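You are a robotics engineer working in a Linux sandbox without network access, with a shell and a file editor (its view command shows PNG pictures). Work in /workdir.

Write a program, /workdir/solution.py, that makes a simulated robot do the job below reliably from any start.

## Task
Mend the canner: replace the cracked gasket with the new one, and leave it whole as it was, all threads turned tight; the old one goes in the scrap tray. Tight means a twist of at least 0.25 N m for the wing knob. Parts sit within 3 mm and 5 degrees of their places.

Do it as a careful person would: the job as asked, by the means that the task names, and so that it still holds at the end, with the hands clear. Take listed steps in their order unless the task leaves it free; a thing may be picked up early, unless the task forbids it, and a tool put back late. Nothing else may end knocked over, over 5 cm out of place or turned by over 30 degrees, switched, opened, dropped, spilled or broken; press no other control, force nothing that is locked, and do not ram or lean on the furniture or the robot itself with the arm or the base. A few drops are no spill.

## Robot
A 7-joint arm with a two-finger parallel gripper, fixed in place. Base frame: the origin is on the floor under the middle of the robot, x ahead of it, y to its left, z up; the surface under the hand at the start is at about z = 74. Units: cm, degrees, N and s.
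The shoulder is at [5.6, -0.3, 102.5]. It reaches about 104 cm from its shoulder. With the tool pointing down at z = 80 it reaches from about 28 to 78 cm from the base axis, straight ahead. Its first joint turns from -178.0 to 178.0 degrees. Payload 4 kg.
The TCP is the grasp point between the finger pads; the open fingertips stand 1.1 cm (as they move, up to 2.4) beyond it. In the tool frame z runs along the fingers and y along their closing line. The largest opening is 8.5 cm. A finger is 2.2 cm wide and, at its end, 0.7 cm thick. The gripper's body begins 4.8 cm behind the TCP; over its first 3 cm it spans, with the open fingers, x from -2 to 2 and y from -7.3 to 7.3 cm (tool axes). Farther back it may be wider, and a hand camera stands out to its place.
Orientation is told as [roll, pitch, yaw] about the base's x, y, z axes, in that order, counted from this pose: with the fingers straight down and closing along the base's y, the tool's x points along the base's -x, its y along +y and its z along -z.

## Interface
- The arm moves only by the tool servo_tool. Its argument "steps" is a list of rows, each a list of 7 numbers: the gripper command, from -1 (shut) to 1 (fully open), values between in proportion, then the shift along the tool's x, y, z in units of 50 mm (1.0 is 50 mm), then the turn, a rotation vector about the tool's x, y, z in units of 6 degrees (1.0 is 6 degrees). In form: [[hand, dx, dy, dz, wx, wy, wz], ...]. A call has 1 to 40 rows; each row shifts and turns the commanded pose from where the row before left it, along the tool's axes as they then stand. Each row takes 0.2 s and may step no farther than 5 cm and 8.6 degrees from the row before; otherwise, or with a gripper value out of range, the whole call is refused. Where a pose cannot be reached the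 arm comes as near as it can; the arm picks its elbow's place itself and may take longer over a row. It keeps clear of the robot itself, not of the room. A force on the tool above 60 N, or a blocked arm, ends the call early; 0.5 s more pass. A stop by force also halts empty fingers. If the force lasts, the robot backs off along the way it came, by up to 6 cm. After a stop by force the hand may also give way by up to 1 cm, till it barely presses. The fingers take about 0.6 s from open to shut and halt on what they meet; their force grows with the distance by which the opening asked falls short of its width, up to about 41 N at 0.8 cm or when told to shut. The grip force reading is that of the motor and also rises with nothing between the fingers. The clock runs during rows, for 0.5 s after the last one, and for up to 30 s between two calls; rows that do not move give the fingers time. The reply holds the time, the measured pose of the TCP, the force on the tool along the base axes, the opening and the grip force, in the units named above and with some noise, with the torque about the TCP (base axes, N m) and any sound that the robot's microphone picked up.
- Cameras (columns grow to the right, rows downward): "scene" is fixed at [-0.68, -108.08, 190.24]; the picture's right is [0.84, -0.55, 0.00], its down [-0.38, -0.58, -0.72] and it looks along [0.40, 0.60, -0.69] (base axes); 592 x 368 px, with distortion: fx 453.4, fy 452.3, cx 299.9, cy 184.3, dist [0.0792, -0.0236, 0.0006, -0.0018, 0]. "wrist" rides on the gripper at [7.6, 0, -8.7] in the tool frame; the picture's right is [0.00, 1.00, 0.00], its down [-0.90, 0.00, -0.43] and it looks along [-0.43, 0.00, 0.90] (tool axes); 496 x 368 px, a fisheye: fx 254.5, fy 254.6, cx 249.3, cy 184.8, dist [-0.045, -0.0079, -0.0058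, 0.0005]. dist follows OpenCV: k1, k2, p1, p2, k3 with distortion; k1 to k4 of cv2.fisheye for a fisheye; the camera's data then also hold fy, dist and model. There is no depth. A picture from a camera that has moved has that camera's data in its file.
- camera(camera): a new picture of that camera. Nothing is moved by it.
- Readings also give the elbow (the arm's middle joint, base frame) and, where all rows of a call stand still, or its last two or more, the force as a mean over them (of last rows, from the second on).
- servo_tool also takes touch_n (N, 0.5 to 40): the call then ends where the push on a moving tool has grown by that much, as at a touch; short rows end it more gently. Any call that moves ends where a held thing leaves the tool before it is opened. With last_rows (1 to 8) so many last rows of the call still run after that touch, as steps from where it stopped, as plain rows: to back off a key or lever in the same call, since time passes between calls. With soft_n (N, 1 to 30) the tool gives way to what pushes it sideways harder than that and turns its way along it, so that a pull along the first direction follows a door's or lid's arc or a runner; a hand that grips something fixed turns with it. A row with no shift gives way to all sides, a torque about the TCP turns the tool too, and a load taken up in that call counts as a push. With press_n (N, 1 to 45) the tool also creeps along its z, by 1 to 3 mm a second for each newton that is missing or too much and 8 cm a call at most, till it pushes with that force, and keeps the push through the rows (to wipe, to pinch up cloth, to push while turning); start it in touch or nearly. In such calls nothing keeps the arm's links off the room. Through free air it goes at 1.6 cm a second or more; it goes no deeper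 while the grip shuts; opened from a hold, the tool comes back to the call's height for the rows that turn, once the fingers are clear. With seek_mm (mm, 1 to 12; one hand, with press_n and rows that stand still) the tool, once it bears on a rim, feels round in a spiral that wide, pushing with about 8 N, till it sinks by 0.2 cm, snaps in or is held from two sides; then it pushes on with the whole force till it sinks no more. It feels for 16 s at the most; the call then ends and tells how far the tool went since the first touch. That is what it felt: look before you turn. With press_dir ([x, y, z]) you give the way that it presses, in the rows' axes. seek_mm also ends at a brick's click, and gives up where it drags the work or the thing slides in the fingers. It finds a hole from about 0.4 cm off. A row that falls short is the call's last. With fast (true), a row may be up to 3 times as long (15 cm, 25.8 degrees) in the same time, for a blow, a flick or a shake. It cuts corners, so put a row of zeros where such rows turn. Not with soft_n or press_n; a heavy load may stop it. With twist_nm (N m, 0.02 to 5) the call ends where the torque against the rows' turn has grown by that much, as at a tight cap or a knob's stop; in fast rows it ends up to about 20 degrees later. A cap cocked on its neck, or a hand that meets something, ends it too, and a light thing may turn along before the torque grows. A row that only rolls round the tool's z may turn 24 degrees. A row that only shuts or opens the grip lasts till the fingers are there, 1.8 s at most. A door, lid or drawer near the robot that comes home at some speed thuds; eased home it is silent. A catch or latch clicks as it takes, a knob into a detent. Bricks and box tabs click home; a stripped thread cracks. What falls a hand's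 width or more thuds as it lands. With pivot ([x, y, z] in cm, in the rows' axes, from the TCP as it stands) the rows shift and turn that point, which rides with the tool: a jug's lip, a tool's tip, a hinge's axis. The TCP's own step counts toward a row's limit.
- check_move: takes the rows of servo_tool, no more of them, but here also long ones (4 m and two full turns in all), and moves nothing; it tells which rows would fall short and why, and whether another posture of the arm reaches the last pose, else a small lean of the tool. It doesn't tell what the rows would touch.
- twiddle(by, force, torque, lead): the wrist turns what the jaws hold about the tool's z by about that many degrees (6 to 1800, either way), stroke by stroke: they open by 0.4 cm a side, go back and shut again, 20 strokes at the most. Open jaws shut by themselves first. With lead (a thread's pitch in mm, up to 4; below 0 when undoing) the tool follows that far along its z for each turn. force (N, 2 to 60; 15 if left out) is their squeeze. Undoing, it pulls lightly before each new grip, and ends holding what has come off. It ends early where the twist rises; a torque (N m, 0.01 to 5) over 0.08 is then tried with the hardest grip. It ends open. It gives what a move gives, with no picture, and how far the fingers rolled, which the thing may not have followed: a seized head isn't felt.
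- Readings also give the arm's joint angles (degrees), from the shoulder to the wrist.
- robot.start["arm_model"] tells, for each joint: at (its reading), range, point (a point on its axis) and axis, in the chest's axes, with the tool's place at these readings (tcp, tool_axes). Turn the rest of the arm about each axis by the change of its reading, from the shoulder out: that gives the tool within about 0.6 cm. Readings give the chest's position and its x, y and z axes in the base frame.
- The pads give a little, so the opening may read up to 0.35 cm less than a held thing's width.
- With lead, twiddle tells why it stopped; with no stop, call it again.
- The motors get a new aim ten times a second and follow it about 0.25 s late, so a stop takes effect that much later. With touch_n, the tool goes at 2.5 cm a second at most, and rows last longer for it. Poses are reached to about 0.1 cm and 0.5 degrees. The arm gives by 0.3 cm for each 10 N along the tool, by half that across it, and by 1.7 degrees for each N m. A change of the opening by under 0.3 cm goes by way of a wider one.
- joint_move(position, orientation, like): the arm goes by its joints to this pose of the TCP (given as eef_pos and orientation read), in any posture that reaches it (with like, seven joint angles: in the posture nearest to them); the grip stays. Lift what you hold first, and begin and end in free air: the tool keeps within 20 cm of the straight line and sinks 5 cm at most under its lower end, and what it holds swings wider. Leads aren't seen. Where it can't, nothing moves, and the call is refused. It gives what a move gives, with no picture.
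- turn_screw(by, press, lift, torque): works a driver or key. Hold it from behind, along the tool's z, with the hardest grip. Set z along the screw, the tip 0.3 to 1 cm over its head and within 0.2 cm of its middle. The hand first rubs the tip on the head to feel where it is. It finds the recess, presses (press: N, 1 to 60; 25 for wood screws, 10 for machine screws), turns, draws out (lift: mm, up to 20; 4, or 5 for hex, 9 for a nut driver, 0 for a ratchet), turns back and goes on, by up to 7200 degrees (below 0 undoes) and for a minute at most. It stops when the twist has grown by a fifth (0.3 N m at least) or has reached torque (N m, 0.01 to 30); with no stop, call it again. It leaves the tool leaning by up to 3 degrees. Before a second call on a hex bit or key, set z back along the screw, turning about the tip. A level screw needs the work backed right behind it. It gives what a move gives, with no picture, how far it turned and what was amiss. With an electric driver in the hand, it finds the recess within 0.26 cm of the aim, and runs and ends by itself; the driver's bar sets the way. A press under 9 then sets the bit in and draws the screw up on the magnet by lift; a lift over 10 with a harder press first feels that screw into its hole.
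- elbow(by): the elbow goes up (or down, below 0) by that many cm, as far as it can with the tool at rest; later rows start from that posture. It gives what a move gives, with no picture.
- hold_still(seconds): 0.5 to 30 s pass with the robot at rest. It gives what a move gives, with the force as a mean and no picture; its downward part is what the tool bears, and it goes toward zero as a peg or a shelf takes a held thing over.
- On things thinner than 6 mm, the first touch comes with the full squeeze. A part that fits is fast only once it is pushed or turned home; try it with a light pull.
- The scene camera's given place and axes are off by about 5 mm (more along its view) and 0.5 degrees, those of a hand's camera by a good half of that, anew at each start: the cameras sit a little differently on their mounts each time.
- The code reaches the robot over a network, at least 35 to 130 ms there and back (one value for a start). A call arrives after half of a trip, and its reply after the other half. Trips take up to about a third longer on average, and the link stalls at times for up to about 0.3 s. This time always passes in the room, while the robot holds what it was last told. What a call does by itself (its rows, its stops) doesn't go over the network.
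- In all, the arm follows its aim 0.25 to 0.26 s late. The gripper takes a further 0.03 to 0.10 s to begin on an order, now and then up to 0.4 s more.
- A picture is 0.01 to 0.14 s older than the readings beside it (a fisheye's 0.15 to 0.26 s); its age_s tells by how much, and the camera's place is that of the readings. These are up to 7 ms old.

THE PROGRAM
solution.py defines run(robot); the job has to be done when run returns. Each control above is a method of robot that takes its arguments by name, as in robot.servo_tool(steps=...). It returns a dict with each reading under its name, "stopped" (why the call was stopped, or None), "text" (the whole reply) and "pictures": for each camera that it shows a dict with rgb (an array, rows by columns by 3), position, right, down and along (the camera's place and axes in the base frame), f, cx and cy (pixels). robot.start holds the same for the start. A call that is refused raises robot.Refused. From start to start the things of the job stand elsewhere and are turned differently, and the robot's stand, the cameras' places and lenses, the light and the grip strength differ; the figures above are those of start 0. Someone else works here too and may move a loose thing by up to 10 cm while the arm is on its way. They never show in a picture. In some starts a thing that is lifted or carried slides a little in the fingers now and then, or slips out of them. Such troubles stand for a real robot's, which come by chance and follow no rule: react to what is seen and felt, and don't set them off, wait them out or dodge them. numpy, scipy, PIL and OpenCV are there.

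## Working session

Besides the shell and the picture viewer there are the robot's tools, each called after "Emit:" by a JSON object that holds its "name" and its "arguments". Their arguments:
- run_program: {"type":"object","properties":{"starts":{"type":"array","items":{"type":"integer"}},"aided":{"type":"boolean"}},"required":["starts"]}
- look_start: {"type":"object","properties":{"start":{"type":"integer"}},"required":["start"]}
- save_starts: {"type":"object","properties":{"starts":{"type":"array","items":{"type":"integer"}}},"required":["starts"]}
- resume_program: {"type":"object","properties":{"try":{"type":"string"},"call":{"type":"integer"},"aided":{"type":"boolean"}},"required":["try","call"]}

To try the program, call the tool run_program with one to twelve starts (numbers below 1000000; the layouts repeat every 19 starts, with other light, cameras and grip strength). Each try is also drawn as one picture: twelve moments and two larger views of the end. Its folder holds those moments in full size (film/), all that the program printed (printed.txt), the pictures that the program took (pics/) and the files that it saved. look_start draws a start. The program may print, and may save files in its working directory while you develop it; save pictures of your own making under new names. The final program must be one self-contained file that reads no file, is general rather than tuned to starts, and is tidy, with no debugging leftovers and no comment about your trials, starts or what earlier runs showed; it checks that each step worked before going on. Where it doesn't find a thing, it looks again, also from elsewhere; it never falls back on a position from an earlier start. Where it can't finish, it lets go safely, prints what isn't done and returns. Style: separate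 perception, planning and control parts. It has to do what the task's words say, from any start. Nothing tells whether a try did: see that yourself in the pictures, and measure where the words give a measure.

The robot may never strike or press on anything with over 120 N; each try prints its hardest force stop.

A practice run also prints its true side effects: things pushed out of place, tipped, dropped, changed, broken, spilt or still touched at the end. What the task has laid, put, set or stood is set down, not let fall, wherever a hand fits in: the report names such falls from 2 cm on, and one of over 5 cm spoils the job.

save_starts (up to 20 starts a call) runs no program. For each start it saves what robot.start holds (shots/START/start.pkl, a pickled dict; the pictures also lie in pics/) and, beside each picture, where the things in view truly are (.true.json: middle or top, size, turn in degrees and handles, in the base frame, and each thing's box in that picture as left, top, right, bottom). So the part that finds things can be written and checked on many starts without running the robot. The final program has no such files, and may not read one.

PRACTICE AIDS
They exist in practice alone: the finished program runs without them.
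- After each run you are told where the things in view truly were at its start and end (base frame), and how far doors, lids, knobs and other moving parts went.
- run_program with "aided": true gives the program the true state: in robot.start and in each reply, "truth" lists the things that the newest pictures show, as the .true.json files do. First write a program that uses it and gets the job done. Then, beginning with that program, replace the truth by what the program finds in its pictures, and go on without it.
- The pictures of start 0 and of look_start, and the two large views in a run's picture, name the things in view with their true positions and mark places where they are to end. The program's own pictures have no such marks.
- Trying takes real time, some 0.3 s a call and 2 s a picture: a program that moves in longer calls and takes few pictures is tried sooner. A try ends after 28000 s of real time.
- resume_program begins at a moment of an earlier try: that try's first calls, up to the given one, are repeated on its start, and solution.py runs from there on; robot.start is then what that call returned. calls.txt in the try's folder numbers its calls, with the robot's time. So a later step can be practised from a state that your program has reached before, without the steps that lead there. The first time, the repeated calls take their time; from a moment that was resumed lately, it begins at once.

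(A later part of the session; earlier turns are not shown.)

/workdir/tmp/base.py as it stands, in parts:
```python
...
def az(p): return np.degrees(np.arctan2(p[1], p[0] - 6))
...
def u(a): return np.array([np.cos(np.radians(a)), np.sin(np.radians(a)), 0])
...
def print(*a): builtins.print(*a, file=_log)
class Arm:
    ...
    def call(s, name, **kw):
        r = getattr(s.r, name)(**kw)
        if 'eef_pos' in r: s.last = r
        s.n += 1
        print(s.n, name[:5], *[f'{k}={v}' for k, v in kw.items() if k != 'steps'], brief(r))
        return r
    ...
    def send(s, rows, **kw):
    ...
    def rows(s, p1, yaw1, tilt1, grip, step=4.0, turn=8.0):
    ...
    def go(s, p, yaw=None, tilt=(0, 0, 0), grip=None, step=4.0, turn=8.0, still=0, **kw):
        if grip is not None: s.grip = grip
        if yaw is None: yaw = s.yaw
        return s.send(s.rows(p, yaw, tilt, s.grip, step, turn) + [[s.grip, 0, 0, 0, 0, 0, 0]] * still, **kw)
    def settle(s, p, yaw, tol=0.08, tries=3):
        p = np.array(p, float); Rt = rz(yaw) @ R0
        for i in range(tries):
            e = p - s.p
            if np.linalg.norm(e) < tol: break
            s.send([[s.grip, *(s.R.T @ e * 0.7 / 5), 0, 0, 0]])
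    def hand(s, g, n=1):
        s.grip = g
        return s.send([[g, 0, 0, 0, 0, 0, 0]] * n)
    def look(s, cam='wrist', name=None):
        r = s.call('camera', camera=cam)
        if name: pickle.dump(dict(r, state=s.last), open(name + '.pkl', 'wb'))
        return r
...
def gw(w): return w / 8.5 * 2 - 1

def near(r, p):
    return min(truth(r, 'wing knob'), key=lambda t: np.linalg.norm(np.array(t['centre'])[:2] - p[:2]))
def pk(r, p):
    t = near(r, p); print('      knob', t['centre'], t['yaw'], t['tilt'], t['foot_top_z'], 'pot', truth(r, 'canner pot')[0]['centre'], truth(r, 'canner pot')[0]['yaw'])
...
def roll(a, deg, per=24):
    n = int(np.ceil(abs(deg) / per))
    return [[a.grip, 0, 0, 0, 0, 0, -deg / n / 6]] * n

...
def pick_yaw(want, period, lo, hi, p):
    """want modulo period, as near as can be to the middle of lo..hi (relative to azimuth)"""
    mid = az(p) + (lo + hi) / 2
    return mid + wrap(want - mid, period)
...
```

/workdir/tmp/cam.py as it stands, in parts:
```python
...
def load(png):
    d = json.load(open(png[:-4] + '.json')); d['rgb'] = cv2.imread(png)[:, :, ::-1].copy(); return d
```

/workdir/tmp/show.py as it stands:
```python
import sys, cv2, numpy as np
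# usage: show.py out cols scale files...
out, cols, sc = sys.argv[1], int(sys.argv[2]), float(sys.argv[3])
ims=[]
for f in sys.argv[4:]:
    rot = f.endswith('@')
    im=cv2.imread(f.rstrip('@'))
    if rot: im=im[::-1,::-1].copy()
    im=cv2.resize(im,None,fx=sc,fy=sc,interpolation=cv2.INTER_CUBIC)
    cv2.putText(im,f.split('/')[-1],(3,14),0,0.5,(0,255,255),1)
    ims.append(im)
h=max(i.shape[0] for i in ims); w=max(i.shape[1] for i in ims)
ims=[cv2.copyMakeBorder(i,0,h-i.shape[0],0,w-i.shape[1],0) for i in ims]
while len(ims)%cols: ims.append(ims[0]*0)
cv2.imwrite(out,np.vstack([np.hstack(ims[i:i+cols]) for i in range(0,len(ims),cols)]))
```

```bash
cd /workdir; cut -c1-180 runs/014_start3/log.txt | sed 's/stopped=stopped in//; s/the force on the tool changed by as much as was aske/TOUCH/' | tail -n +130 | grep -v camer
```

```text
      knob [66.0, 1.8, 94.6] 151.0 0 [93.1, 96.0] pot [58.6, -7.5, 82.3] -38.0
99 servo t=514.2 p=[66.16,2.09,93.85] o=[0.0,0.1,-27.7] F=[-0.1,0.6,-0.1] T=[0.02,0.01,-0.01] w=2.41 g=32.0
100 servo t=515.0 p=[66.11,1.89,93.96] o=[0.0,0.2,-27.7] F=[-0.8,-1.0,0.3] T=[-0.02,0.04,0.01] w=2.41 g=31.1
      knob [66.1, 1.9, 92.5] 151.0 0 [91.1, 94.0] pot [58.6, -7.5, 82.3] -38.0
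102 servo touch_n=2.5  row 5: TOUCH t=516.6 p=[66.01,1.85,93.33] o=[0.1,0.2,-27.7] F=[-1.8,-1.6,-1.9] T=[0.07,0.0,-
      knob [65.9, 1.9, 91.9] 154.0 0 [90.5, 93.3] pot [58.6, -7.5, 82.3] -38.0
103 hold_ seconds=0.5 t=517.7 p=[66.01,1.85,93.33] o=[0.1,0.2,-27.7] F=[-2.6,-1.5,-1.6] mF=[-2.15,-1.51,-1.4] T=[0.05,-0.01,0.01] w=2.41 g=32.4
104 servo press_n=4 t=519.8 p=[65.96,1.82,93.3] o=[-0.2,0.0,-87.5] F=[-5.8,-0.9,2.7] T=[0.01,-0.01,0.04] w=2.41 g=31.6
      knob [65.9, 1.9, 91.9] 94.0 0 [90.5, 93.3] pot [58.6, -7.5, 82.3] -38.0
105 servo press_n=4 t=522.0 p=[65.89,1.87,93.28] o=[-0.1,-0.5,-147.6] F=[-5.9,-1.6,3.0] T=[0.13,0.22,0.06] w=2.41 g=31.4
      knob [65.9, 1.9, 91.9] 35.0 0 [90.5, 93.3] pot [58.6, -7.5, 82.3] -38.0
106 servo press_n=4 t=524.1 p=[65.91,1.96,93.25] o=[0.2,-0.2,152.3] F=[-5.0,-1.7,4.1] T=[0.13,0.08,0.02] w=2.41 g=32.0
      knob [66.0, 1.9, 91.8] -25.0 0 [90.4, 93.2] pot [58.6, -7.5, 82.3] -38.0
107 servo press_n=4 t=526.2 p=[65.96,1.99,93.22] o=[0.3,0.1,92.6] F=[-4.3,-1.3,4.1] T=[0.02,0.05,-0.04] w=2.41 g=31.5
      knob [66.0, 1.9, 91.8] -85.0 0 [90.4, 93.2] pot [58.6, -7.5, 82.3] -38.0
108 servo press_n=4 t=528.4 p=[66.01,1.93,93.2] o=[0.0,0.3,32.2] F=[-2.7,-0.2,3.4] T=[0.19,0.16,0.05] w=2.41 g=32.1
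      knob [66.0, 1.9, 91.8] -145.0 0 [90.4, 93.2] pot [58.6, -7.5, 82.3] -38.0
109 servo t=529.9 p=[66.01,1.92,93.2] o=[0.1,0.1,32.2] F=[-4.9,1.4,-3.5] mF=[-4.91,0.89,-3.44] T=[0.05,0.13,-0.05] w=2.41 g=31.9
      knob [66.0, 1.9, 91.8] -145.0 0 [90.4, 93.2] pot [58.6, -7.5, 82.3] -38.0
110 servo t=531.1 p=[66.01,1.92,93.2] o=[0.1,0.0,32.2] F=[-4.1,0.2,2.0] T=[0.08,0.16,0.0] w=2.41 g=31.4
HELD True
111 servo t=532.5 p=[66.01,1.92,93.21] o=[0.1,0.0,32.2] F=[0.3,0.3,-0.2] mF=[-0.17,0.14,0.02] T=[0.01,0.01,0.0] w=3.61 g=0.0
      knob [66.0, 1.9, 91.8] -145.0 0 [90.4, 93.2] pot [58.6, -7.5, 82.3] -38.0
112 servo t=533.4 p=[66.1,1.63,96.52] o=[-0.1,-0.3,32.2] F=[-0.1,-0.5,0.3] T=[0.0,0.02,0.04] w=3.61 g=0.0
114 servo t=535.0 p=[66.08,1.82,96.5] o=[-0.2,-0.1,102.0] F=[0.2,0.1,-0.3] T=[0.02,-0.01,-0.04] w=0.0 g=25.8
115 servo t=535.7 p=[65.28,4.4,96.2] o=[0.0,0.1,101.7] F=[-1.2,0.2,-0.6] T=[0.02,-0.03,0.01] w=0.0 g=25.6
116 servo t=536.7 p=[65.29,4.48,94.43] o=[0.0,-0.1,101.8] F=[0.4,0.2,-0.7] T=[0.0,0.02,0.0] w=0.0 g=26.0
117 servo t=539.7 p=[65.26,4.77,94.5] o=[-0.1,-0.1,101.8] F=[-0.8,0.4,1.4] T=[0.02,-0.01,-0.02] w=0.0 g=25.8
      knob [66.0, 1.9, 91.6] -109.0 0 [90.2, 93.1] pot [58.6, -7.5, 82.3] -38.0
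118 servo t=542.7 p=[65.11,4.01,94.31] o=[0.4,0.3,101.4] F=[-7.2,-7.1,3.5] T=[-0.12,0.09,-0.06] w=0.0 g=25.3
      knob [66.0, 2.8, 91.5] -113.0 0 [90.1, 92.9] pot [59.0, -6.7, 82.3] -36.0
119 servo t=546.4 p=[65.31,4.57,94.14] o=[-0.1,-0.1,101.7] F=[-0.7,0.4,-0.5] T=[-0.04,0.01,0.01] w=0.0 g=26.0
      knob [69.4, -0.3, 91.5] -130.0 0 [90.1, 92.9] pot [59.8, -7.3, 82.3] -54.0
120 servo t=549.4 p=[65.36,4.57,94.07] o=[0.0,0.0,101.8] F=[0.6,0.7,-0.3] T=[-0.05,0.01,-0.01] w=0.0 g=26.1
      knob [69.5, -0.3, 91.5] -130.0 0 [90.1, 92.9] pot [59.8, -7.3, 82.3] -54.0
121 servo t=550.2 p=[65.44,4.47,96.58] o=[-0.1,-0.1,101.8] F=[0.8,0.4,0.1] T=[0.04,0.02,0.01] w=0.0 g=26.1
122 servo t=551.6 p=[66.02,1.87,96.34] o=[-0.1,-0.1,101.7] F=[0.5,-0.8,1.0] T=[0.03,-0.02,-0.03] w=3.79 g=0.1
123 servo t=554.4 p=[66.04,1.79,96.39] o=[0.0,0.2,-129.7] F=[-0.2,0.3,0.5] T=[0.03,0.02,-0.01] w=3.79 g=0.1
124 servo t=555.9 p=[66.03,1.89,96.38] o=[0.0,0.2,-129.9] F=[0.5,-0.3,-0.6] T=[-0.04,-0.02,0.03] w=3.79 g=0.0
125 servo t=556.7 p=[65.94,1.94,96.54] o=[0.0,0.2,-129.8] F=[0.2,-0.7,0.2] T=[0.03,-0.01,0.0] w=3.79 g=0.1
126 servo t=557.4 p=[65.88,1.84,96.52] o=[0.0,0.2,-129.8] F=[0.8,-0.1,-0.2] T=[-0.01,-0.01,0.01] w=3.79 g=0.1
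128 servo t=558.9 p=[65.92,2.04,93.03] o=[0.3,0.4,-129.8] F=[-0.5,1.2,5.7] T=[-0.08,-0.12,0.0] w=3.79 g=0.6
129 servo t=560.0 p=[65.91,2.03,92.75] o=[-0.2,0.4,-129.8] F=[-0.4,0.5,-0.2] mF=[0.18,0.01,1.33] T=[0.03,0.0,0.01] w=0.0 g=25.1
130 servo twist_nm=0.42 t=564.6 p=[66.1,1.86,92.7] o=[-0.2,-0.2,69.9] F=[0.1,0.4,0.9] T=[-0.03,-0.02,-0.02] w=0.0 g=25.6
      knob [69.5, -0.3, 91.5] -130.0 0 [90.1, 92.9] pot [59.8, -7.3, 82.3] -54.0
131 hold_ seconds=0.5 t=565.7 p=[66.07,1.86,92.65] o=[-0.1,-0.2,70.1] F=[0.5,-0.3,0.1] mF=[0.02,-0.16,0.06] T=[-0.01,-0.02,0.0] w=0.0 g=26.0
      knob [69.5, -0.3, 91.5] -130.0 0 [90.1, 92.9] pot [59.8, -7.3, 82.3] -54.0
132 servo t=566.9 p=[65.99,1.91,92.59] o=[0.0,-0.1,70.0] F=[-3.5,-0.2,-0.2] mF=[-1.98,0.15,0.06] T=[0.02,-0.01,-0.02] w=3.8 g=0.1
133 servo t=567.6 p=[65.91,1.67,96.52] o=[-0.2,-0.2,70.1] F=[-0.2,-0.2,-0.4] T=[-0.02,0.0,0.02] w=3.8 g=0.1
      knob [69.6, -0.4, 91.5] -130.0 0 [90.1, 92.9] pot [59.9, -7.3, 82.3] -54.0
134 servo t=568.4 p=[65.92,1.67,96.5] o=[-0.1,-0.2,70.1] F=[-0.1,0.3,-0.5] mF=[-0.25,-0.04,-0.12] T=[0.02,-0.02,0.03] w=3.8 g=0.0
135 servo t=571.7 p=[66.02,1.83,96.45] o=[0.0,0.2,-129.6] F=[0.7,0.5,0.4] T=[0.0,-0.01,0.01] w=3.8 g=0.0
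136 servo t=572.5 p=[66.02,1.86,96.58] o=[0.1,0.2,-129.8] F=[0.6,0.6,0.1] T=[0.0,-0.01,-0.01] w=3.8 g=0.1
137 servo t=573.3 p=[65.93,1.92,96.57] o=[0.1,0.2,-129.8] F=[-1.0,-0.1,0.1] T=[-0.01,-0.02,0.03] w=3.8 g=0.2
138 servo t=574.0 p=[65.86,1.84,96.44] o=[0.1,0.2,-129.8] F=[-0.6,0.3,-0.5] T=[0.0,-0.01,0.0] w=3.8 g=0.0
140 servo t=575.5 p=[66.06,2.0,93.03] o=[0.5,0.4,-129.9] F=[-2.8,0.3,8.0] T=[-0.1,-0.13,0.0] w=3.8 g=0.0
141 servo t=576.7 p=[66.07,1.98,92.53] o=[0.0,0.4,-129.9] F=[0.3,0.9,-0.6] mF=[-0.34,0.02,2.75] T=[0.02,0.0,0.02] w=0.02 g=25.7
142 servo twist_nm=0.42 t=581.2 p=[65.99,1.85,92.61] o=[-0.2,0.0,69.8] F=[-0.6,-0.3,-0.5] T=[0.0,-0.05,-0.01] w=0.02 g=25.6
      knob [69.6, -0.4, 91.5] -130.0 0 [90.1, 92.9] pot [59.9, -7.3, 82.3] -54.0
143 hold_ seconds=0.5 t=582.3 p=[66.04,1.85,92.63] o=[-0.2,0.0,69.9] F=[0.0,-0.4,-0.4] mF=[-0.02,-0.29,0.16] T=[-0.02,-0.03,0.01] w=0.02 g=25.7
      knob [69.6, -0.4, 91.5] -130.0 0 [90.1, 92.9] pot [59.9, -7.3, 82.3] -54.0
144 servo t=583.5 p=[65.95,1.89,92.59] o=[-0.1,0.0,69.9] F=[-2.0,0.5,-0.2] mF=[-1.55,0.17,-0.14] T=[0.03,0.03,-0.02] w=3.73 g=0.0
145 servo t=584.2 p=[65.98,1.88,96.38] o=[-0.3,0.0,69.8] F=[0.4,-0.2,-0.5] T=[0.01,0.02,-0.02] w=3.8 g=0.0
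      knob [69.6, -0.4, 91.5] -130.0 0 [90.1, 92.9] pot [59.9, -7.3, 82.3] -55.0
146 servo t=585.0 p=[65.96,1.96,96.35] o=[-0.3,0.0,69.9] F=[-0.4,0.6,0.6] mF=[-0.42,0.38,0.01] T=[0.01,0.0,-0.01] w=3.8 g=0.1
147 servo t=588.4 p=[66.07,1.84,96.43] o=[-0.1,0.1,-129.6] F=[0.5,-0.2,0.3] T=[0.01,-0.03,0.03] w=3.8 g=0.0
148 servo t=589.1 p=[66.08,1.87,96.44] o=[-0.1,0.1,-129.8] F=[0.3,-0.3,0.4] T=[-0.02,-0.01,0.0] w=3.8 g=0.0
149 servo t=589.9 p=[65.92,1.86,96.53] o=[-0.1,0.1,-129.8] F=[-0.8,0.7,-0.3] T=[-0.01,0.01,-0.01] w=3.8 g=0.1
151 servo t=591.3 p=[66.08,1.87,93.06] o=[0.2,0.1,-129.9] F=[-2.3,-1.1,5.1] T=[-0.11,-0.13,-0.06] w=3.8 g=0.1
152 servo t=592.3 p=[66.13,1.95,92.66] o=[0.2,0.1,-129.9] F=[-0.9,-0.7,-0.1] mF=[-0.16,-0.26,1.63] T=[0.01,0.0,0.02] w=0.0 g=25.8
153 servo twist_nm=0.42 t=596.9 p=[66.05,1.94,92.69] o=[-0.2,0.0,69.9] F=[0.1,0.6,0.2] T=[0.0,0.01,0.01] w=0.0 g=26.0
      knob [69.6, -0.4, 91.5] -130.0 0 [90.1, 92.9] pot [59.9, -7.3, 82.3] -55.0
154 hold_ seconds=0.5 t=598.0 p=[66.05,1.89,92.71] o=[-0.2,0.0,70.0] F=[0.6,-0.7,0.1] mF=[-0.27,-0.16,-0.03] T=[-0.01,0.0,-0.03] w=0.0 g=26.0
      knob [69.6, -0.4, 91.5] -130.0 0 [90.1, 92.9] pot [59.9, -7.3, 82.3] -55.0
155 servo t=599.1 p=[65.99,1.9,92.71] o=[-0.2,0.1,70.0] F=[-2.5,0.4,-0.1] mF=[-1.34,0.3,-0.27] T=[0.04,0.03,-0.01] w=3.76 g=0.1
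156 servo t=599.9 p=[65.83,1.8,96.42] o=[-0.4,0.0,70.0] F=[0.6,0.1,-0.8] T=[0.04,0.03,0.04] w=3.81 g=0.0
      knob [69.6, -0.4, 91.5] -130.0 0 [90.1, 92.9] pot [59.9, -7.3, 82.3] -55.0
157 servo t=600.7 p=[65.73,1.89,96.33] o=[-0.2,0.0,70.0] F=[-0.4,-0.4,0.1] mF=[0.12,0.15,-0.27] T=[-0.02,-0.06,0.0] w=3.81 g=0.0
158 servo t=604.0 p=[65.99,1.83,96.44] o=[-0.1,0.2,-129.7] F=[-0.2,-0.8,-0.7] T=[0.0,-0.01,-0.03] w=3.81 g=0.0
160 servo t=605.4 p=[66.07,1.83,93.02] o=[0.4,0.4,-130.0] F=[-1.9,0.5,7.3] T=[-0.09,-0.2,0.0] w=3.81 g=0.3
161 servo t=606.6 p=[66.02,1.86,92.53] o=[0.1,0.1,-129.7] F=[0.4,-0.4,0.7] mF=[0.0,-0.15,2.54] T=[-0.02,0.01,0.01] w=0.0 g=25.1
162 servo twist_nm=0.42 t=611.2 p=[66.14,1.81,92.63] o=[0.0,-0.3,70.1] F=[0.2,1.1,-0.4] T=[-0.04,0.0,-0.01] w=0.0 g=25.2
      knob [69.6, -0.4, 91.5] -130.0 0 [90.1, 92.9] pot [59.9, -7.3, 82.3] -55.0
163 hold_ seconds=0.5 t=612.2 p=[66.14,1.73,92.67] o=[0.0,-0.3,70.2] F=[0.8,-0.8,0.0] mF=[-0.05,-0.28,-0.16] T=[0.0,0.0,0.03] w=0.0 g=25.0
      knob [69.6, -0.4, 91.5] -130.0 0 [90.1, 92.9] pot [59.9, -7.3, 82.3] -55.0
164 servo t=613.2 p=[66.02,1.76,92.62] o=[0.1,-0.3,70.2] F=[-2.6,0.6,-0.5] mF=[-1.75,0.2,-0.03] T=[-0.01,0.07,-0.03] w=3.75 g=0.0
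165 servo t=614.0 p=[66.1,1.85,96.48] o=[-0.1,-0.3,70.3] F=[-0.1,0.4,0.7] T=[-0.01,-0.06,-0.03] w=3.82 g=0.0
      knob [69.7, -0.4, 91.5] -130.0 0 [90.1, 92.9] pot [60.0, -7.3, 82.3] -55.0
166 servo t=615.0 p=[65.92,1.89,104.06] o=[-0.1,-0.4,70.2] F=[0.9,-1.1,-0.3] T=[0.01,0.03,-0.02] w=3.82 g=0.1
167 servo t=620.5 p=[34.21,-6.72,103.62] o=[0.5,0.2,-96.9] F=[0.3,0.7,1.1] T=[0.03,-0.03,-0.02] w=3.82 g=0.0
168 servo t=623.1 p=[34.54,-6.84,80.93] o=[0.3,0.1,-96.7] F=[0.3,-0.5,0.1] T=[0.01,0.01,-0.03] w=3.82 g=0.0
169 servo t=623.8 p=[34.11,-6.6,80.89] o=[0.3,0.1,-96.7] F=[-0.1,-0.4,0.3] T=[0.0,-0.01,0.02] w=3.82 g=0.0
170 servo t=624.8 p=[33.93,-6.57,81.01] o=[0.3,0.1,-96.7] F=[0.1,0.3,0.8] T=[0.0,0.0,0.01] w=3.82 g=0.2
172 servo  row 5: the force on the tool passed its limit at 63 N (the  t=626.9 p=[34.14,-6.6,79.01] o=[-0.4,-0.1,-96.6] F=[-1.1,0.7,5.6] T=[0.01,0.03,0.01] w=3.84
173 servo t=627.6 p=[34.04,-6.6,78.94] o=[-0.1,0.0,-96.7] F=[-1.5,-0.4,36.6] T=[0.06,0.19,-0.04] w=4.12 g=8.9
174 servo t=628.7 p=[33.85,-6.66,78.18] o=[-0.3,-0.1,-96.6] F=[-3.3,-0.9,-5.0] mF=[0.18,-1.02,35.72] T=[0.04,-0.34,0.03] w=0.2 g=4.0
      knob [32.0, -6.4, 76.0] 174.0 51 [73.2, 78.8] pot [60.0, -7.3, 82.3] -55.0
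175 servo  row 3: the held thing left the tool; the commanded pose is  t=629.8 p=[33.97,-6.59,79.05] o=[-0.5,0.0,-96.6] F=[0.1,0.0,0.3] T=[0.0,-0.01,0.01] w=0.0 g
      knob [30.3, -6.1, 75.4] 173.0 0 [74.0, 76.8] pot [60.0, -7.3, 82.3] -55.0
177 servo t=631.6 p=[34.17,-6.77,102.13] o=[-0.2,0.2,-96.6] F=[0.5,-0.6,0.1] T=[-0.01,0.03,0.01] w=0.0 g=25.8
178 servo t=634.2 p=[62.72,-21.02,102.05] o=[0.0,0.3,-50.2] F=[0.3,-0.5,0.4] T=[0.02,0.06,0.01] w=0.0 g=26.0
179 servo t=635.2 p=[62.73,-21.25,96.02] o=[0.0,0.1,-50.3] F=[-0.8,0.5,1.5] T=[0.01,0.02,0.01] w=0.0 g=25.8
180 servo t=635.9 p=[62.76,-21.1,96.01] o=[0.0,0.2,-50.3] F=[0.0,0.3,-0.2] T=[0.0,0.02,0.02] w=0.0 g=26.2
      knob [69.7, -0.4, 91.5] -130.0 0 [90.1, 92.9] pot [60.0, -7.3, 82.3] -55.0
182 servo t=637.2 p=[62.67,-20.82,94.07] o=[0.0,0.2,-50.3] F=[0.3,0.8,-0.2] T=[0.03,0.03,-0.02] w=0.0 g=25.5
183 servo t=638.0 p=[62.7,-20.82,93.94] o=[0.0,0.2,-50.3] F=[0.3,0.2,-0.4] T=[-0.04,0.02,-0.03] w=0.0 g=26.0
      knob [69.7, -0.4, 91.5] -130.0 0 [90.1, 92.9] pot [60.0, -7.3, 82.3] -55.0
185 servo touch_n=2.5 t=640.6 p=[62.71,-20.74,92.53] o=[0.0,0.2,-50.3] F=[-0.1,0.2,0.2] T=[-0.02,0.02,0.0] w=0.0 g=25.6
      knob [69.7, -0.4, 91.5] -130.0 0 [90.1, 92.9] pot [60.0, -7.3, 82.3] -55.0
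186 hold_ seconds=0.5 t=641.7 p=[62.72,-20.73,92.54] o=[0.0,0.2,-50.3] F=[-0.5,0.1,0.2] mF=[-0.05,0.0,0.05] T=[0.01,-0.03,0.01] w=0.0 g=25.3
187 servo press_n=4 t=643.8 p=[62.86,-20.74,91.56] o=[0.2,0.3,-110.6] F=[4.9,-0.8,-0.1] T=[0.13,0.39,-0.05] w=0.0 g=25.6
      knob [69.7, -0.5, 91.5] -130.0 0 [90.1, 92.9] pot [59.9, -7.3, 82.3] -55.0
188 servo press_n=4 t=645.9 p=[62.68,-20.68,90.21] o=[-0.2,-0.1,-170.7] F=[0.5,-0.4,-0.3] T=[0.0,-0.01,0.03] w=0.0 g=25.8
      knob [69.7, -0.5, 91.5] -131.0 0 [90.1, 92.9] pot [59.9, -7.3, 82.3] -56.0
189 servo press_n=4 t=648.1 p=[62.79,-20.66,88.83] o=[0.0,-0.2,129.3] F=[1.5,0.5,0.2] T=[0.06,0.25,0.04] w=0.0 g=26.1
      knob [69.7, -0.5, 91.5] -131.0 0 [90.1, 92.9] pot [59.9, -7.3, 82.3] -56.0
190 servo press_n=4 t=650.2 p=[62.79,-20.88,88.52] o=[0.0,-0.1,69.6] F=[2.6,-2.2,3.4] T=[0.09,0.08,-0.01] w=0.0 g=25.7
      knob [69.7, -0.6, 91.5] -131.0 0 [90.1, 92.9] pot [59.8, -7.2, 82.3] -56.0
191 servo press_n=4 t=652.3 p=[62.73,-21.07,88.29] o=[-0.1,-0.3,9.3] F=[1.7,-2.1,2.8] T=[0.11,-0.02,0.0] w=0.0 g=25.8
      knob [69.6, -0.5, 91.5] -131.0 0 [90.1, 92.9] pot [59.8, -7.2, 82.3] -56.0
192 servo t=653.9 p=[62.68,-20.64,88.61] o=[0.4,0.0,9.4] F=[-0.6,-1.6,1.4] mF=[0.19,-1.3,1.08] T=[0.05,0.03,0.02] w=0.0 g=25.4
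      knob [69.6, -0.5, 91.5] -131.0 0 [90.1, 92.9] pot [59.8, -7.2, 82.3] -56.0
193 servo t=655.1 p=[62.68,-20.82,88.35] o=[0.4,0.0,9.4] F=[-0.8,-1.2,4.3] T=[0.05,0.03,0.06] w=0.0 g=25.7
HELD False
194 servo press_n=8 seek_mm=5  row 2: it sank and bears again,or is held from two sides; t t=666.4 p=[62.85,-21.39,87.83] o=[0.5,-0.3,12.4] F=[-1.2,-0.8,2.8] mF=[
      knob [69.6, -0.3, 91.5] -132.0 0 [90.1, 92.9] pot [59.6, -6.8, 82.3] -57.0
clock: 666.4
eef_pos: [62.85, -21.39, 87.83]
orientation: [0.5, -0.3, 12.4]
wrist_force: [-1.2, -0.8, 2.8]
mean force: [0.6, -2.8, 7.48]
ft_torque: [0.07, 0.0, -0.03]
opening: 0.0
finger_force: 25.8
joint angles: [-31.1, 50.8, -22.7, 62.4, 17.9, 70.1, -157.6]
elbow: [33.71, -17.32, 129.55]
joints allow a turn about the tool's z of: [50.0, -360.0]
the tool went since the first touch: [0.13, -0.56, -0.47]
chest position: [-0.02, -0.01, 102.46]
chest axes: [[1.0, 0.0, 0.0001], [0.0, 1.0, 0.0], [-0.0001, 0.0, 1.0]]
stops so far: 1, the hardest at 63 N
stopped in row 2: it sank and bears again, or is held from two sides; the commanded pose is now the measured one
```

```bash
cd /workdir; cp tmp/base.py solution.py; cat >> solution.py <<'E'
def hrow(g): return [[g, 0, 0, 0, 0, 0, 0]]
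def zrow(g, dz, n): return [[g, 0, 0, -dz / n / 5, 0, 0, 0]] * n
def rrow(g, deg, per=24):
    n = int(np.ceil(abs(deg) / per))
    return [[g, 0, 0, 0, 0, 0, -deg / n / 6]] * n
def q7(a): print('      q', a.last['joint angles'], a.last["joints allow a turn about the tool's z of"])
def run(robot):
    a = Arm(robot); a.grip = gw(3.8); O = gw(3.8)
    st = np.array([57.7, -8.7, 0]) + 13.4 * u(-38 + 210)
    y = pick_yaw(-27, 180, 100, 280, st)
    a.send(roll(a, y - a.yaw)); a.go(st + 96 * Z, y); a.settle(st + 96 * Z, y)
    a.go(st + 92.3 * Z, step=1); a.hand(-1)
    for tq in (0.15, 0.25, 0.35, 0.45):
        a.send(roll(a, -60, 4), twist_nm=tq); pk(a.last, st); print(a.last['text'].split('\n')[-1])
        a.call('hold_still', seconds=0.5)
    a.hand(O); a.go(st + 95.5 * Z); pk(a.last, st)
    A = az(st); lo, hi = A + 12, A + 348
    k = near(a.last, st); y = pick_yaw(k['yaw'], 180, 12, 192, st); z = 92.3
    a.send(roll(a, y - a.yaw)); total = 0
    for i in range(6):
        a.look(name=f'u{i}')
        a.send(a.rows(a.cp + 0.7 * (st + (z + 3.2) * Z - a.p), a.yaw, (0, 0, 0), O) + zrow(O, -3.2, 3) + hrow(O) + hrow(-1))
        if i == 0: a.send(rrow(-1, 60, 12) + rrow(-1, hi - y - 60))
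        else: a.send(rrow(-1, hi - y))
        pk(a.last, st); q7(a)
        z += 0.15 * (hi - y) / 360; y = lo
        a.send(hrow(O) + zrow(O, 3.3, 2) + rrow(O, lo - a.yaw)); pk(a.last, st); q7(a)
        if near(a.last, st)['foot_top_z'][0] > 90.25: break
    k = near(a.last, st); y = pick_yaw(k['yaw'], 180, 168, 348, st)
    a.send(roll(a, y - a.yaw))
    for i in range(8):
        a.look(name=f'd{i}')
        a.send(a.rows(a.cp + 0.7 * (st + (z + 3.2) * Z - a.p), a.yaw, (0, 0, 0), O) + zrow(O, -3.2, 3) + hrow(O) + hrow(-1))
        a.send(rrow(-1, lo - y), twist_nm=0.15); pk(a.last, st); q7(a); stop = a.last['stopped']
        if stop:
            print(a.last['text'].split('\n')[-1]); a.call('hold_still', seconds=0.5)
            a.send(rrow(-1, -60, 4), twist_nm=0.35); pk(a.last, st); break
        z += 0.15 * (lo - y) / 360; y = hi
        a.send(hrow(O) + zrow(O, 3.1, 2) + rrow(O, hi - a.yaw)); pk(a.last, st); q7(a)
    a.hand(O); a.go(st + 100 * Z); pk(a.last, st)
E
sed -n '358,363p' runs/014_start3/calls.txt
```

```text
358 488.3 s servo_tool
359 489.4 s hold_still
360 490.8 s servo_tool
361 491.8 s servo_tool
362 492.7 s servo_tool
363 496.9 s servo_tool
```

Emit:
{"name": "resume_program", "arguments": {"try": "014_start3", "call": 361, "aided": true}}

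```text
start 3: the program ran to its end; ended at 641 s after 60 calls; force stops 0; side effects: none; picture: runs/015_start3/film.png
truly, at the start (base frame, cm): canner pot middle [73.6, -0.1, 82.3], turned -38.0 degrees; gasket middle [38.9, 17.0, 74.6], turned -97.0 degrees; canner lid middle [73.6, -0.1, 92.9], turned -38.0 degrees; wing knob middle [81.0, 9.2, 91.0], turned -38.0 degrees; wing knob middle [59.4, 0.7, 91.0], turned -38.0 degrees; wing knob middle [77.6, -13.8, 91.0], turned -38.0 degrees; cracked gasket middle [72.7, -1.3, 88.1], turned -38.0 degrees; canner scrap top [39.6, -51.9, 74.4], turned -97.0 degrees
truly, at the end (base frame, cm): canner pot middle [57.5, -7.5, 82.3], turned -36.0 degrees; gasket middle [56.7, -8.6, 88.1], turned -95.0 degrees; canner lid middle [57.6, -7.4, 92.9], turned -36.0 degrees; wing knob middle [34.0, -6.6, 75.4], turned 173.0 degrees; wing knob middle [33.0, -16.1, 75.4], turned 90.0 degrees; wing knob middle [43.3, -7.4, 91.1], turned 83.0 degrees; cracked gasket middle [39.8, -51.9, 75.0], turned -37.0 degrees; canner scrap top [39.6, -51.8, 74.4], turned -97.0 degrees
```

```bash
cd /workdir; cut -c1-200 runs/015_start3/log.txt | sed 's/stopped=stopped in//; s/the force on the tool changed by as much as was aske/TOUCH/' | grep -v camer
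```

```text
1 servo t=492.6 p=[44.42,-6.77,96.45] o=[0.1,0.0,153.1] F=[0.2,0.9,-0.3] T=[-0.02,0.02,0.01] w=3.83 g=0.0
2 servo t=493.3 p=[44.43,-6.81,95.86] o=[0.3,0.0,153.0] F=[0.2,-0.6,0.7] T=[0.02,0.02,-0.02] w=3.83 g=0.0
3 servo t=494.1 p=[44.5,-6.86,95.97] o=[0.3,0.0,153.0] F=[-0.2,-0.3,0.2] T=[-0.01,0.04,0.01] w=3.83 g=0.0
4 servo t=495.5 p=[44.42,-6.85,92.13] o=[0.3,0.0,153.0] F=[0.0,-0.3,0.8] T=[-0.01,0.01,-0.03] w=3.83 g=0.0
5 servo t=496.4 p=[44.43,-6.84,92.16] o=[0.3,0.0,153.0] F=[1.6,0.9,0.6] mF=[-0.04,0.32,0.2] T=[-0.06,0.05,0.0] w=2.38 g=31.7
6 servo twist_nm=0.15  row 2: the torque grew by the amount asked; the commanded p t=497.3 p=[44.43,-6.84,92.16] o=[0.3,0.0,152.2] F=[1.0,1.3,-0.2] T=[0.06,-0.07,-0.15] w=2.38 g=32.1
      knob [44.4, -6.8, 90.9] -28.0 0 [89.5, 92.3] pot [58.6, -7.5, 82.3] -38.0
stopped in row 2: the torque grew by the amount asked; the commanded pose is now the measured one
7 hold_ seconds=0.5 t=498.4 p=[44.43,-6.84,92.16] o=[0.4,0.0,152.4] F=[-0.3,-0.5,0.9] mF=[-0.02,0.18,0.23] T=[0.05,-0.07,-0.09] w=2.38 g=31.4
8 servo twist_nm=0.25  row 4: the torque grew by the amount asked; the commanded p t=500.0 p=[44.42,-6.85,92.15] o=[0.3,-0.1,142.0] F=[-0.4,0.9,-0.1] T=[0.05,0.0,-0.12] w=2.38 g=31.7
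      knob [44.4, -6.8, 90.9] -37.0 0 [89.5, 92.3] pot [58.6, -7.5, 82.3] -38.0
stopped in row 4: the torque grew by the amount asked; the commanded pose is now the measured one
9 hold_ seconds=0.5 t=501.0 p=[44.42,-6.85,92.15] o=[0.3,-0.1,142.2] F=[-0.5,0.0,-0.6] mF=[-0.11,-0.19,0.04] T=[0.0,0.03,-0.06] w=2.38 g=31.8
10 servo twist_nm=0.35  row 8: the torque grew by the amount asked; the commanded p t=503.5 p=[44.38,-6.81,92.15] o=[0.4,0.0,119.0] F=[-1.1,-0.2,0.0] T=[0.01,0.02,-0.09] w=2.24 g=31.
      knob [44.4, -6.8, 90.9] -37.0 0 [89.5, 92.3] pot [58.6, -7.5, 82.3] -38.0
stopped in row 8: the torque grew by the amount asked; the commanded pose is now the measured one
11 hold_ seconds=0.5 t=504.6 p=[44.38,-6.82,92.15] o=[0.3,-0.1,119.1] F=[-1.4,1.1,-0.4] mF=[-0.4,1.19,0.19] T=[-0.01,-0.03,-0.08] w=2.24 g=31.5
12 servo twist_nm=0.45  row 3: the torque grew by the amount asked; the commanded p t=505.5 p=[44.42,-6.9,92.15] o=[0.3,-0.1,117.3] F=[0.9,0.2,0.1] T=[0.01,0.01,0.08] w=2.24 g=31.6
      knob [44.4, -6.8, 90.9] -38.0 0 [89.5, 92.3] pot [58.6, -7.5, 82.3] -38.0
stopped in row 3: the torque grew by the amount asked; the commanded pose is now the measured one
13 hold_ seconds=0.5 t=506.6 p=[44.42,-6.9,92.15] o=[0.4,-0.1,117.3] F=[0.9,-1.9,0.6] mF=[0.85,-1.32,0.03] T=[-0.03,0.0,0.09] w=2.24 g=31.8
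14 servo t=507.6 p=[44.41,-6.87,92.12] o=[0.4,-0.1,117.1] F=[-0.8,-0.2,-0.1] mF=[0.28,-0.55,-0.2] T=[0.0,-0.03,-0.02] w=3.85 g=0.0
15 servo t=508.4 p=[44.33,-6.76,95.59] o=[-0.1,-0.1,117.1] F=[-0.7,0.1,0.9] T=[0.0,-0.05,0.03] w=3.85 g=0.1
      knob [44.4, -6.8, 90.9] -38.0 0 [89.5, 92.3] pot [58.6, -7.5, 82.3] -38.0
16 servo t=509.4 p=[44.44,-6.76,95.55] o=[-0.1,0.0,141.7] F=[-0.1,-0.7,-0.8] T=[0.0,-0.04,0.01] w=3.85 g=0.1
18 servo t=511.6 p=[44.41,-6.93,92.28] o=[-0.2,-0.2,141.7] F=[2.4,1.5,0.2] mF=[0.73,0.77,-0.23] T=[0.06,0.01,0.02] w=2.39 g=32.3
19 servo t=515.4 p=[44.22,-6.89,92.38] o=[-0.1,0.2,-22.1] F=[-5.1,1.1,3.1] T=[0.1,-0.05,-0.05] w=2.39 g=32.0
      knob [44.3, -6.9, 91.0] 159.0 0 [89.6, 92.4] pot [58.5, -7.5, 82.3] -38.0
      q [-50.0, 79.6, -117.5, 106.3, 70.7, 112.8, 95.1] [340.0, -80.0]
20 servo t=521.5 p=[44.46,-6.78,95.54] o=[-0.3,0.0,1.4] F=[-0.5,-0.5,0.1] T=[-0.02,0.01,-0.04] w=3.81 g=0.1
      knob [44.3, -6.9, 91.0] 159.0 0 [89.6, 92.4] pot [58.5, -7.5, 82.3] -38.0
      q [43.6, 48.7, 97.5, 106.1, -48.2, 84.6, -115.1] [80.0, -340.0]
22 servo t=523.7 p=[44.35,-6.88,92.34] o=[-0.1,-0.2,1.6] F=[-0.8,-2.6,-0.2] mF=[-0.03,-1.27,-0.32] T=[0.0,0.01,0.0] w=2.2 g=31.7
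23 servo t=528.5 p=[44.34,-6.98,92.47] o=[0.1,0.0,-22.1] F=[-5.7,-0.2,0.2] T=[-0.1,0.04,-0.04] w=2.2 g=31.5
      knob [44.3, -7.0, 91.2] 135.0 0 [89.8, 92.6] pot [58.5, -7.6, 82.3] -38.0
      q [-57.8, 59.5, -96.4, 106.1, 59.0, 87.1, 108.7] [340.0, -80.0]
24 servo t=534.8 p=[44.41,-6.84,95.63] o=[-0.1,0.0,1.5] F=[-0.5,0.9,0.3] T=[0.0,-0.01,0.0] w=3.86 g=0.1
      knob [44.3, -7.0, 91.2] 135.0 0 [89.8, 92.6] pot [58.5, -7.6, 82.3] -38.0
      q [42.1, 54.9, 103.8, 106.0, -52.6, 91.6, -109.6] [80.0, -340.0]
26 servo t=537.1 p=[44.34,-6.96,92.68] o=[0.1,0.1,1.5] F=[-0.2,-2.5,0.0] mF=[0.12,-1.18,0.21] T=[0.03,0.0,-0.03] w=2.36 g=31.8
27 servo t=541.9 p=[44.34,-6.96,92.81] o=[-0.1,-0.3,-22.3] F=[-3.4,-0.7,4.0] T=[-0.11,0.03,-0.05] w=2.36 g=32.0
      knob [44.3, -7.0, 91.3] 123.0 0 [89.9, 92.7] pot [58.5, -7.6, 82.3] -38.0
      q [-58.4, 55.2, -92.7, 106.0, 56.1, 83.1, 111.3] [340.0, -80.0]
28 servo t=548.7 p=[44.28,-6.95,95.81] o=[-0.1,0.2,1.7] F=[-0.2,0.2,-0.2] T=[0.0,-0.01,0.02] w=3.84 g=0.1
      knob [44.3, -7.0, 91.3] 123.0 0 [89.9, 92.7] pot [58.5, -7.6, 82.3] -38.0
      q [41.5, 56.9, 106.1, 105.8, -53.6, 94.2, -107.7] [80.0, -340.0]
30 servo t=550.8 p=[44.4,-6.91,94.86] o=[0.0,-0.6,1.7] F=[-4.7,8.5,48.7] mF=[-4.16,6.77,47.41] T=[0.01,0.08,-0.08] w=3.68 g=30.9
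31 servo  row 5: the held thing left the tool; the commanded pose is  t=552.5 p=[45.53,-6.96,95.11] o=[-1.9,-1.1,82.3] F=[-3.2,-1.1,8.3] T=[0.15,0.31,0.02] w=0.01 g=25.3
      knob [44.3, -7.0, 91.3] -147.0 0 [89.9, 92.7] pot [58.5, -7.5, 82.3] -38.0
      q [27.7, 22.4, 52.6, 106.0, -22.1, 60.3, -64.0] [160.0, -330.0]
32 servo t=555.6 p=[45.59,-6.94,98.08] o=[0.0,-2.0,1.6] F=[1.0,0.3,-0.5] T=[-0.01,0.04,0.01] w=3.8 g=0.0
      knob [44.3, -7.0, 91.3] -148.0 0 [89.9, 92.7] pot [58.5, -7.5, 82.3] -38.0
      q [43.7, 46.0, 98.2, 103.1, -47.3, 85.8, -117.0] [70.0, -340.0]
34 servo t=558.1 p=[44.74,-6.97,93.75] o=[-0.4,0.1,1.9] F=[0.0,2.8,9.1] mF=[0.02,2.37,5.22] T=[0.06,-0.01,0.02] w=0.61 g=30.4
35 servo t=562.9 p=[45.2,-6.94,93.82] o=[-0.4,-1.1,-22.6] F=[6.5,-1.3,6.7] T=[-0.05,-0.29,-0.05] w=0.61 g=30.8
      knob [44.8, -6.8, 91.5] 156.0 0 [90.1, 92.9] pot [59.0, -7.5, 82.3] -38.0
      q [-57.1, 57.4, -96.0, 104.2, 58.2, 87.4, 109.3] [340.0, -80.0]
36 servo t=569.4 p=[44.77,-6.88,96.67] o=[-0.7,0.3,1.7] F=[-0.7,0.2,0.1] T=[0.0,-0.02,0.01] w=3.8 g=0.0
      knob [44.8, -6.8, 91.5] 156.0 0 [90.1, 92.9] pot [59.0, -7.5, 82.3] -38.0
      q [42.2, 55.3, 105.1, 104.1, -52.1, 93.4, -110.3] [80.0, -340.0]
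38 servo t=571.6 p=[44.45,-6.82,93.16] o=[-0.4,0.4,1.9] F=[-0.8,2.8,0.3] mF=[-0.35,1.29,0.53] T=[0.07,0.0,-0.02] w=2.3 g=32.2
39 servo t=576.4 p=[44.44,-6.84,93.33] o=[-0.6,-0.2,-22.0] F=[-8.2,0.2,3.3] T=[-0.02,0.21,-0.06] w=2.21 g=32.1
      knob [44.8, -7.0, 91.6] 135.0 0 [90.2, 93.0] pot [59.0, -7.6, 82.3] -38.0
      q [-57.1, 58.9, -97.1, 105.2, 58.6, 88.6, 108.5] [340.0, -80.0]
40 servo t=583.0 p=[44.52,-6.99,96.38] o=[-0.7,0.1,1.5] F=[-0.8,0.1,1.5] T=[0.01,0.01,0.0] w=3.85 g=0.1
      knob [44.8, -7.0, 91.6] 135.0 0 [90.2, 93.0] pot [59.0, -7.6, 82.3] -38.0
      q [43.5, 49.8, 99.7, 105.0, -48.5, 87.0, -114.3] [80.0, -340.0]
41 servo t=587.7 p=[44.54,-6.97,96.42] o=[-0.3,-0.5,-45.3] F=[-0.6,-0.8,0.1] T=[-0.02,0.02,-0.01] w=3.85 g=0.1
43 servo t=590.0 p=[44.48,-6.72,93.06] o=[-0.4,-0.6,-45.3] F=[2.4,1.6,1.1] mF=[0.91,0.76,0.0] T=[0.04,-0.04,0.01] w=2.4 g=32.2
44 servo twist_nm=0.15 t=595.0 p=[44.05,-6.62,92.96] o=[-0.2,0.8,1.9] F=[-8.2,0.9,0.9] T=[0.21,0.15,-0.03] w=2.4 g=31.4
      knob [44.4, -6.6, 91.5] -177.0 0 [90.1, 92.9] pot [58.6, -7.5, 82.3] -39.0
      q [42.9, 49.7, 94.3, 108.7, -49.4, 81.3, -114.0] [80.0, -340.0]
45 servo t=601.2 p=[44.41,-6.78,96.22] o=[-0.5,-0.3,-22.0] F=[0.2,-0.4,0.2] T=[-0.02,-0.01,-0.04] w=3.78 g=0.0
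      knob [44.4, -6.6, 91.5] -177.0 0 [90.1, 92.9] pot [58.6, -7.5, 82.3] -39.0
      q [-57.3, 57.7, -100.6, 102.3, 56.7, 92.5, 109.2] [340.0, -80.0]
47 servo t=603.5 p=[44.45,-6.77,93.01] o=[-0.5,-0.2,-22.1] F=[0.1,2.4,0.2] mF=[0.33,1.7,-0.1] T=[0.03,-0.02,0.03] w=2.23 g=31.5
48 servo twist_nm=0.15 t=608.2 p=[44.47,-6.86,92.9] o=[-0.5,0.0,1.6] F=[-0.2,1.5,0.0] T=[0.12,-0.05,-0.01] w=2.23 g=32.1
      knob [44.4, -6.9, 91.3] -155.0 0 [89.9, 92.7] pot [58.5, -7.5, 82.3] -38.0
      q [42.1, 55.7, 100.3, 108.8, -54.3, 87.1, -109.3] [80.0, -340.0]
49 servo t=613.9 p=[44.44,-6.91,96.06] o=[-0.5,-0.3,-22.3] F=[0.1,-1.1,-0.8] T=[0.01,-0.03,-0.02] w=3.81 g=0.1
      knob [44.4, -6.9, 91.3] -155.0 0 [89.9, 92.7] pot [58.5, -7.5, 82.3] -38.0
      q [-57.4, 57.7, -100.2, 102.4, 56.8, 92.2, 109.2] [340.0, -80.0]
51 servo t=616.1 p=[44.33,-6.77,92.67] o=[-1.0,-0.1,-22.3] F=[-1.2,-2.2,0.7] mF=[-0.87,-1.67,0.16] T=[0.0,-0.01,-0.02] w=2.33 g=31.8
52 servo twist_nm=0.15 t=620.8 p=[44.38,-6.64,92.6] o=[-0.6,0.2,1.5] F=[-4.7,2.1,-3.7] T=[-0.06,0.1,0.05] w=2.31 g=31.7
      knob [44.4, -6.7, 91.2] -146.0 0 [89.8, 92.6] pot [58.6, -7.5, 82.3] -38.0
      q [42.2, 57.5, 101.6, 109.2, -55.3, 88.6, -108.3] [80.0, -340.0]
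53 servo t=627.5 p=[44.48,-6.77,95.89] o=[-0.5,-0.2,-21.8] F=[1.0,1.8,0.5] T=[-0.05,0.01,-0.04] w=3.84 g=0.1
      knob [44.4, -6.7, 91.2] -146.0 0 [89.8, 92.6] pot [58.6, -7.5, 82.3] -38.0
      q [-57.7, 55.6, -97.7, 102.5, 55.2, 89.6, 111.2] [340.0, -80.0]
55 servo t=630.1 p=[44.52,-7.19,93.48] o=[-1.4,-0.8,-22.3] F=[-0.6,-7.8,15.1] mF=[1.23,-3.47,15.67] T=[-0.29,0.02,0.1] w=2.56 g=19.7
56 servo twist_nm=0.15  row 5: the torque grew by the amount asked; the commanded p t=632.6 p=[44.11,-7.39,93.55] o=[-0.2,-1.3,-118.0] F=[-1.3,1.9,5.0] T=[-0.02,0.08,-0.04] w=2.41 g=
      knob [43.4, -6.6, 91.1] 101.0 0 [89.7, 92.5] pot [57.6, -7.2, 82.3] -38.0
      q [-33.4, 21.6, -31.0, 105.5, 14.4, 57.3, 58.2] [320.0, -170.0]
stopped in row 5: the torque grew by the amount asked; the commanded pose is now the measured one
57 hold_ seconds=0.5 t=633.7 p=[44.12,-7.4,93.55] o=[-0.2,-1.3,-118.1] F=[-1.3,0.7,2.8] mF=[-1.46,1.35,3.39] T=[0.02,0.05,-0.03] w=2.41 g=20.9
58 servo twist_nm=0.35 t=637.3 p=[44.18,-7.5,93.43] o=[1.1,-1.0,-178.1] F=[0.2,0.3,4.3] T=[0.03,0.0,0.02] w=0.03 g=22.3
      knob [43.3, -7.4, 91.1] 84.0 0 [89.7, 92.5] pot [57.5, -7.5, 82.3] -35.0
59 servo t=639.9 p=[44.21,-7.41,93.45] o=[0.7,-0.7,-178.2] F=[-0.9,0.0,2.6] mF=[-0.09,-0.75,1.76] T=[0.03,-0.01,-0.01] w=4.18 g=0.2
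60 servo t=641.4 p=[44.36,-6.91,100.05] o=[-0.1,-0.1,-178.1] F=[0.4,0.4,-0.1] T=[0.05,-0.01,-0.02] w=3.84 g=0.0
      knob [43.3, -7.4, 91.1] 83.0 0 [89.7, 92.5] pot [57.5, -7.5, 82.3] -36.0
```

```bash
cd /workdir; cat > tmp/t3.py <<'E'
import json,glob,numpy as np
for s in range(19):
    T={}
    for f in glob.glob(f'shots/{s}/**/*.true.json',recursive=True):
        d=json.load(open(f))
        d=d if isinstance(d,list) else d.get('things',d)
        for t in d: T.setdefault(t['name'],t)
    def c(n):
        t=T.get(n)
        if not t: return '-'
        p=t.get('centre') or t.get('top'); return f"({p[0]:.0f},{p[1]:.0f},{p[2]:.1f}) {t.get('yaw'):.0f}"
    print(s,'can',c('cracked gasket'),'| new',c('gasket'),'| tray',c('canner scrap'),'| leaf',c('leaflet'),T.get('leaflet',{}).get('size'),'|',[n for n in T if n not in('cracked gasket','gasket','canner scrap','leaflet','canner pot','canner lid','wing knob','scrap tray')])
E
python3 tmp/t3.py; P=runs/012_start3/pics; python3 tmp/show.py tmp/a.png 2 1.5 $P/174_wrist.png $P/180_wrist.png $P/198_wrist.png $P/207_wrist.png $P/214_wrist.png $P/217_wrist.png
```

```text
0 can (74,-4,88.1) -66 | new (42,3,74.6) -163 | tray (43,-48,74.4) -90 | leaf - None | []
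1 can (71,-10,88.1) -85 | new (41,4,74.6) -108 | tray (41,-54,74.4) -87 | leaf - None | []
2 can (69,17,88.1) -95 | new (41,4,74.6) -174 | tray (40,-43,74.4) -88 | leaf - None | []
3 can (73,-1,88.1) -38 | new (39,17,74.6) -97 | tray (40,-52,74.4) -97 | leaf - None | []
4 can (72,12,88.1) -52 | new (40,35,74.6) 95 | tray (41,-39,74.4) -86 | leaf - None | []
5 can (63,2,88.1) -87 | new (36,12,74.6) -88 | tray (43,-54,74.4) -113 | leaf - None | []
6 can (71,13,88.1) -102 | new (41,13,74.6) -180 | tray (42,-35,74.4) -88 | leaf - None | []
7 can (74,-1,88.1) -78 | new (40,19,74.6) 141 | tray (49,-48,74.4) -85 | leaf - None | []
8 can (69,-2,88.1) -110 | new (38,12,74.6) 176 | tray (38,-52,74.4) -91 | leaf - None | []
9 can (73,2,88.1) -91 | new (42,14,74.6) -117 | tray (49,-46,74.4) -97 | leaf - None | []
10 can (69,-2,88.1) -60 | new (41,33,74.6) -163 | tray (41,-41,74.4) -97 | leaf - None | []
11 can (70,-1,88.1) -92 | new (39,25,74.6) 52 | tray (47,-43,74.4) -111 | leaf - None | []
12 can (68,3,88.1) -85 | new (38,7,74.6) -72 | tray (41,-46,74.4) -108 | leaf - None | []
13 can (67,-21,88.1) -95 | new (38,-11,74.6) -73 | tray (44,-62,74.4) -104 | leaf - None | []
14 can (72,-2,88.1) -74 | new (41,8,74.6) -91 | tray (45,-41,74.4) -86 | leaf - None | []
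15 can (72,-13,88.1) -113 | new (40,-1,74.6) 103 | tray (40,-50,74.4) -82 | leaf - None | []
16 can (73,-7,88.1) -42 | new (39,-13,74.6) 79 | tray (38,-44,74.4) -85 | leaf - None | []
17 can (69,-2,88.1) -80 | new (41,10,74.6) 97 | tray (53,-49,74.4) -73 | leaf - None | []
18 can (73,4,88.1) -113 | new (42,15,74.6) -172 | tray (44,-34,74.4) -90 | leaf - None | []
```

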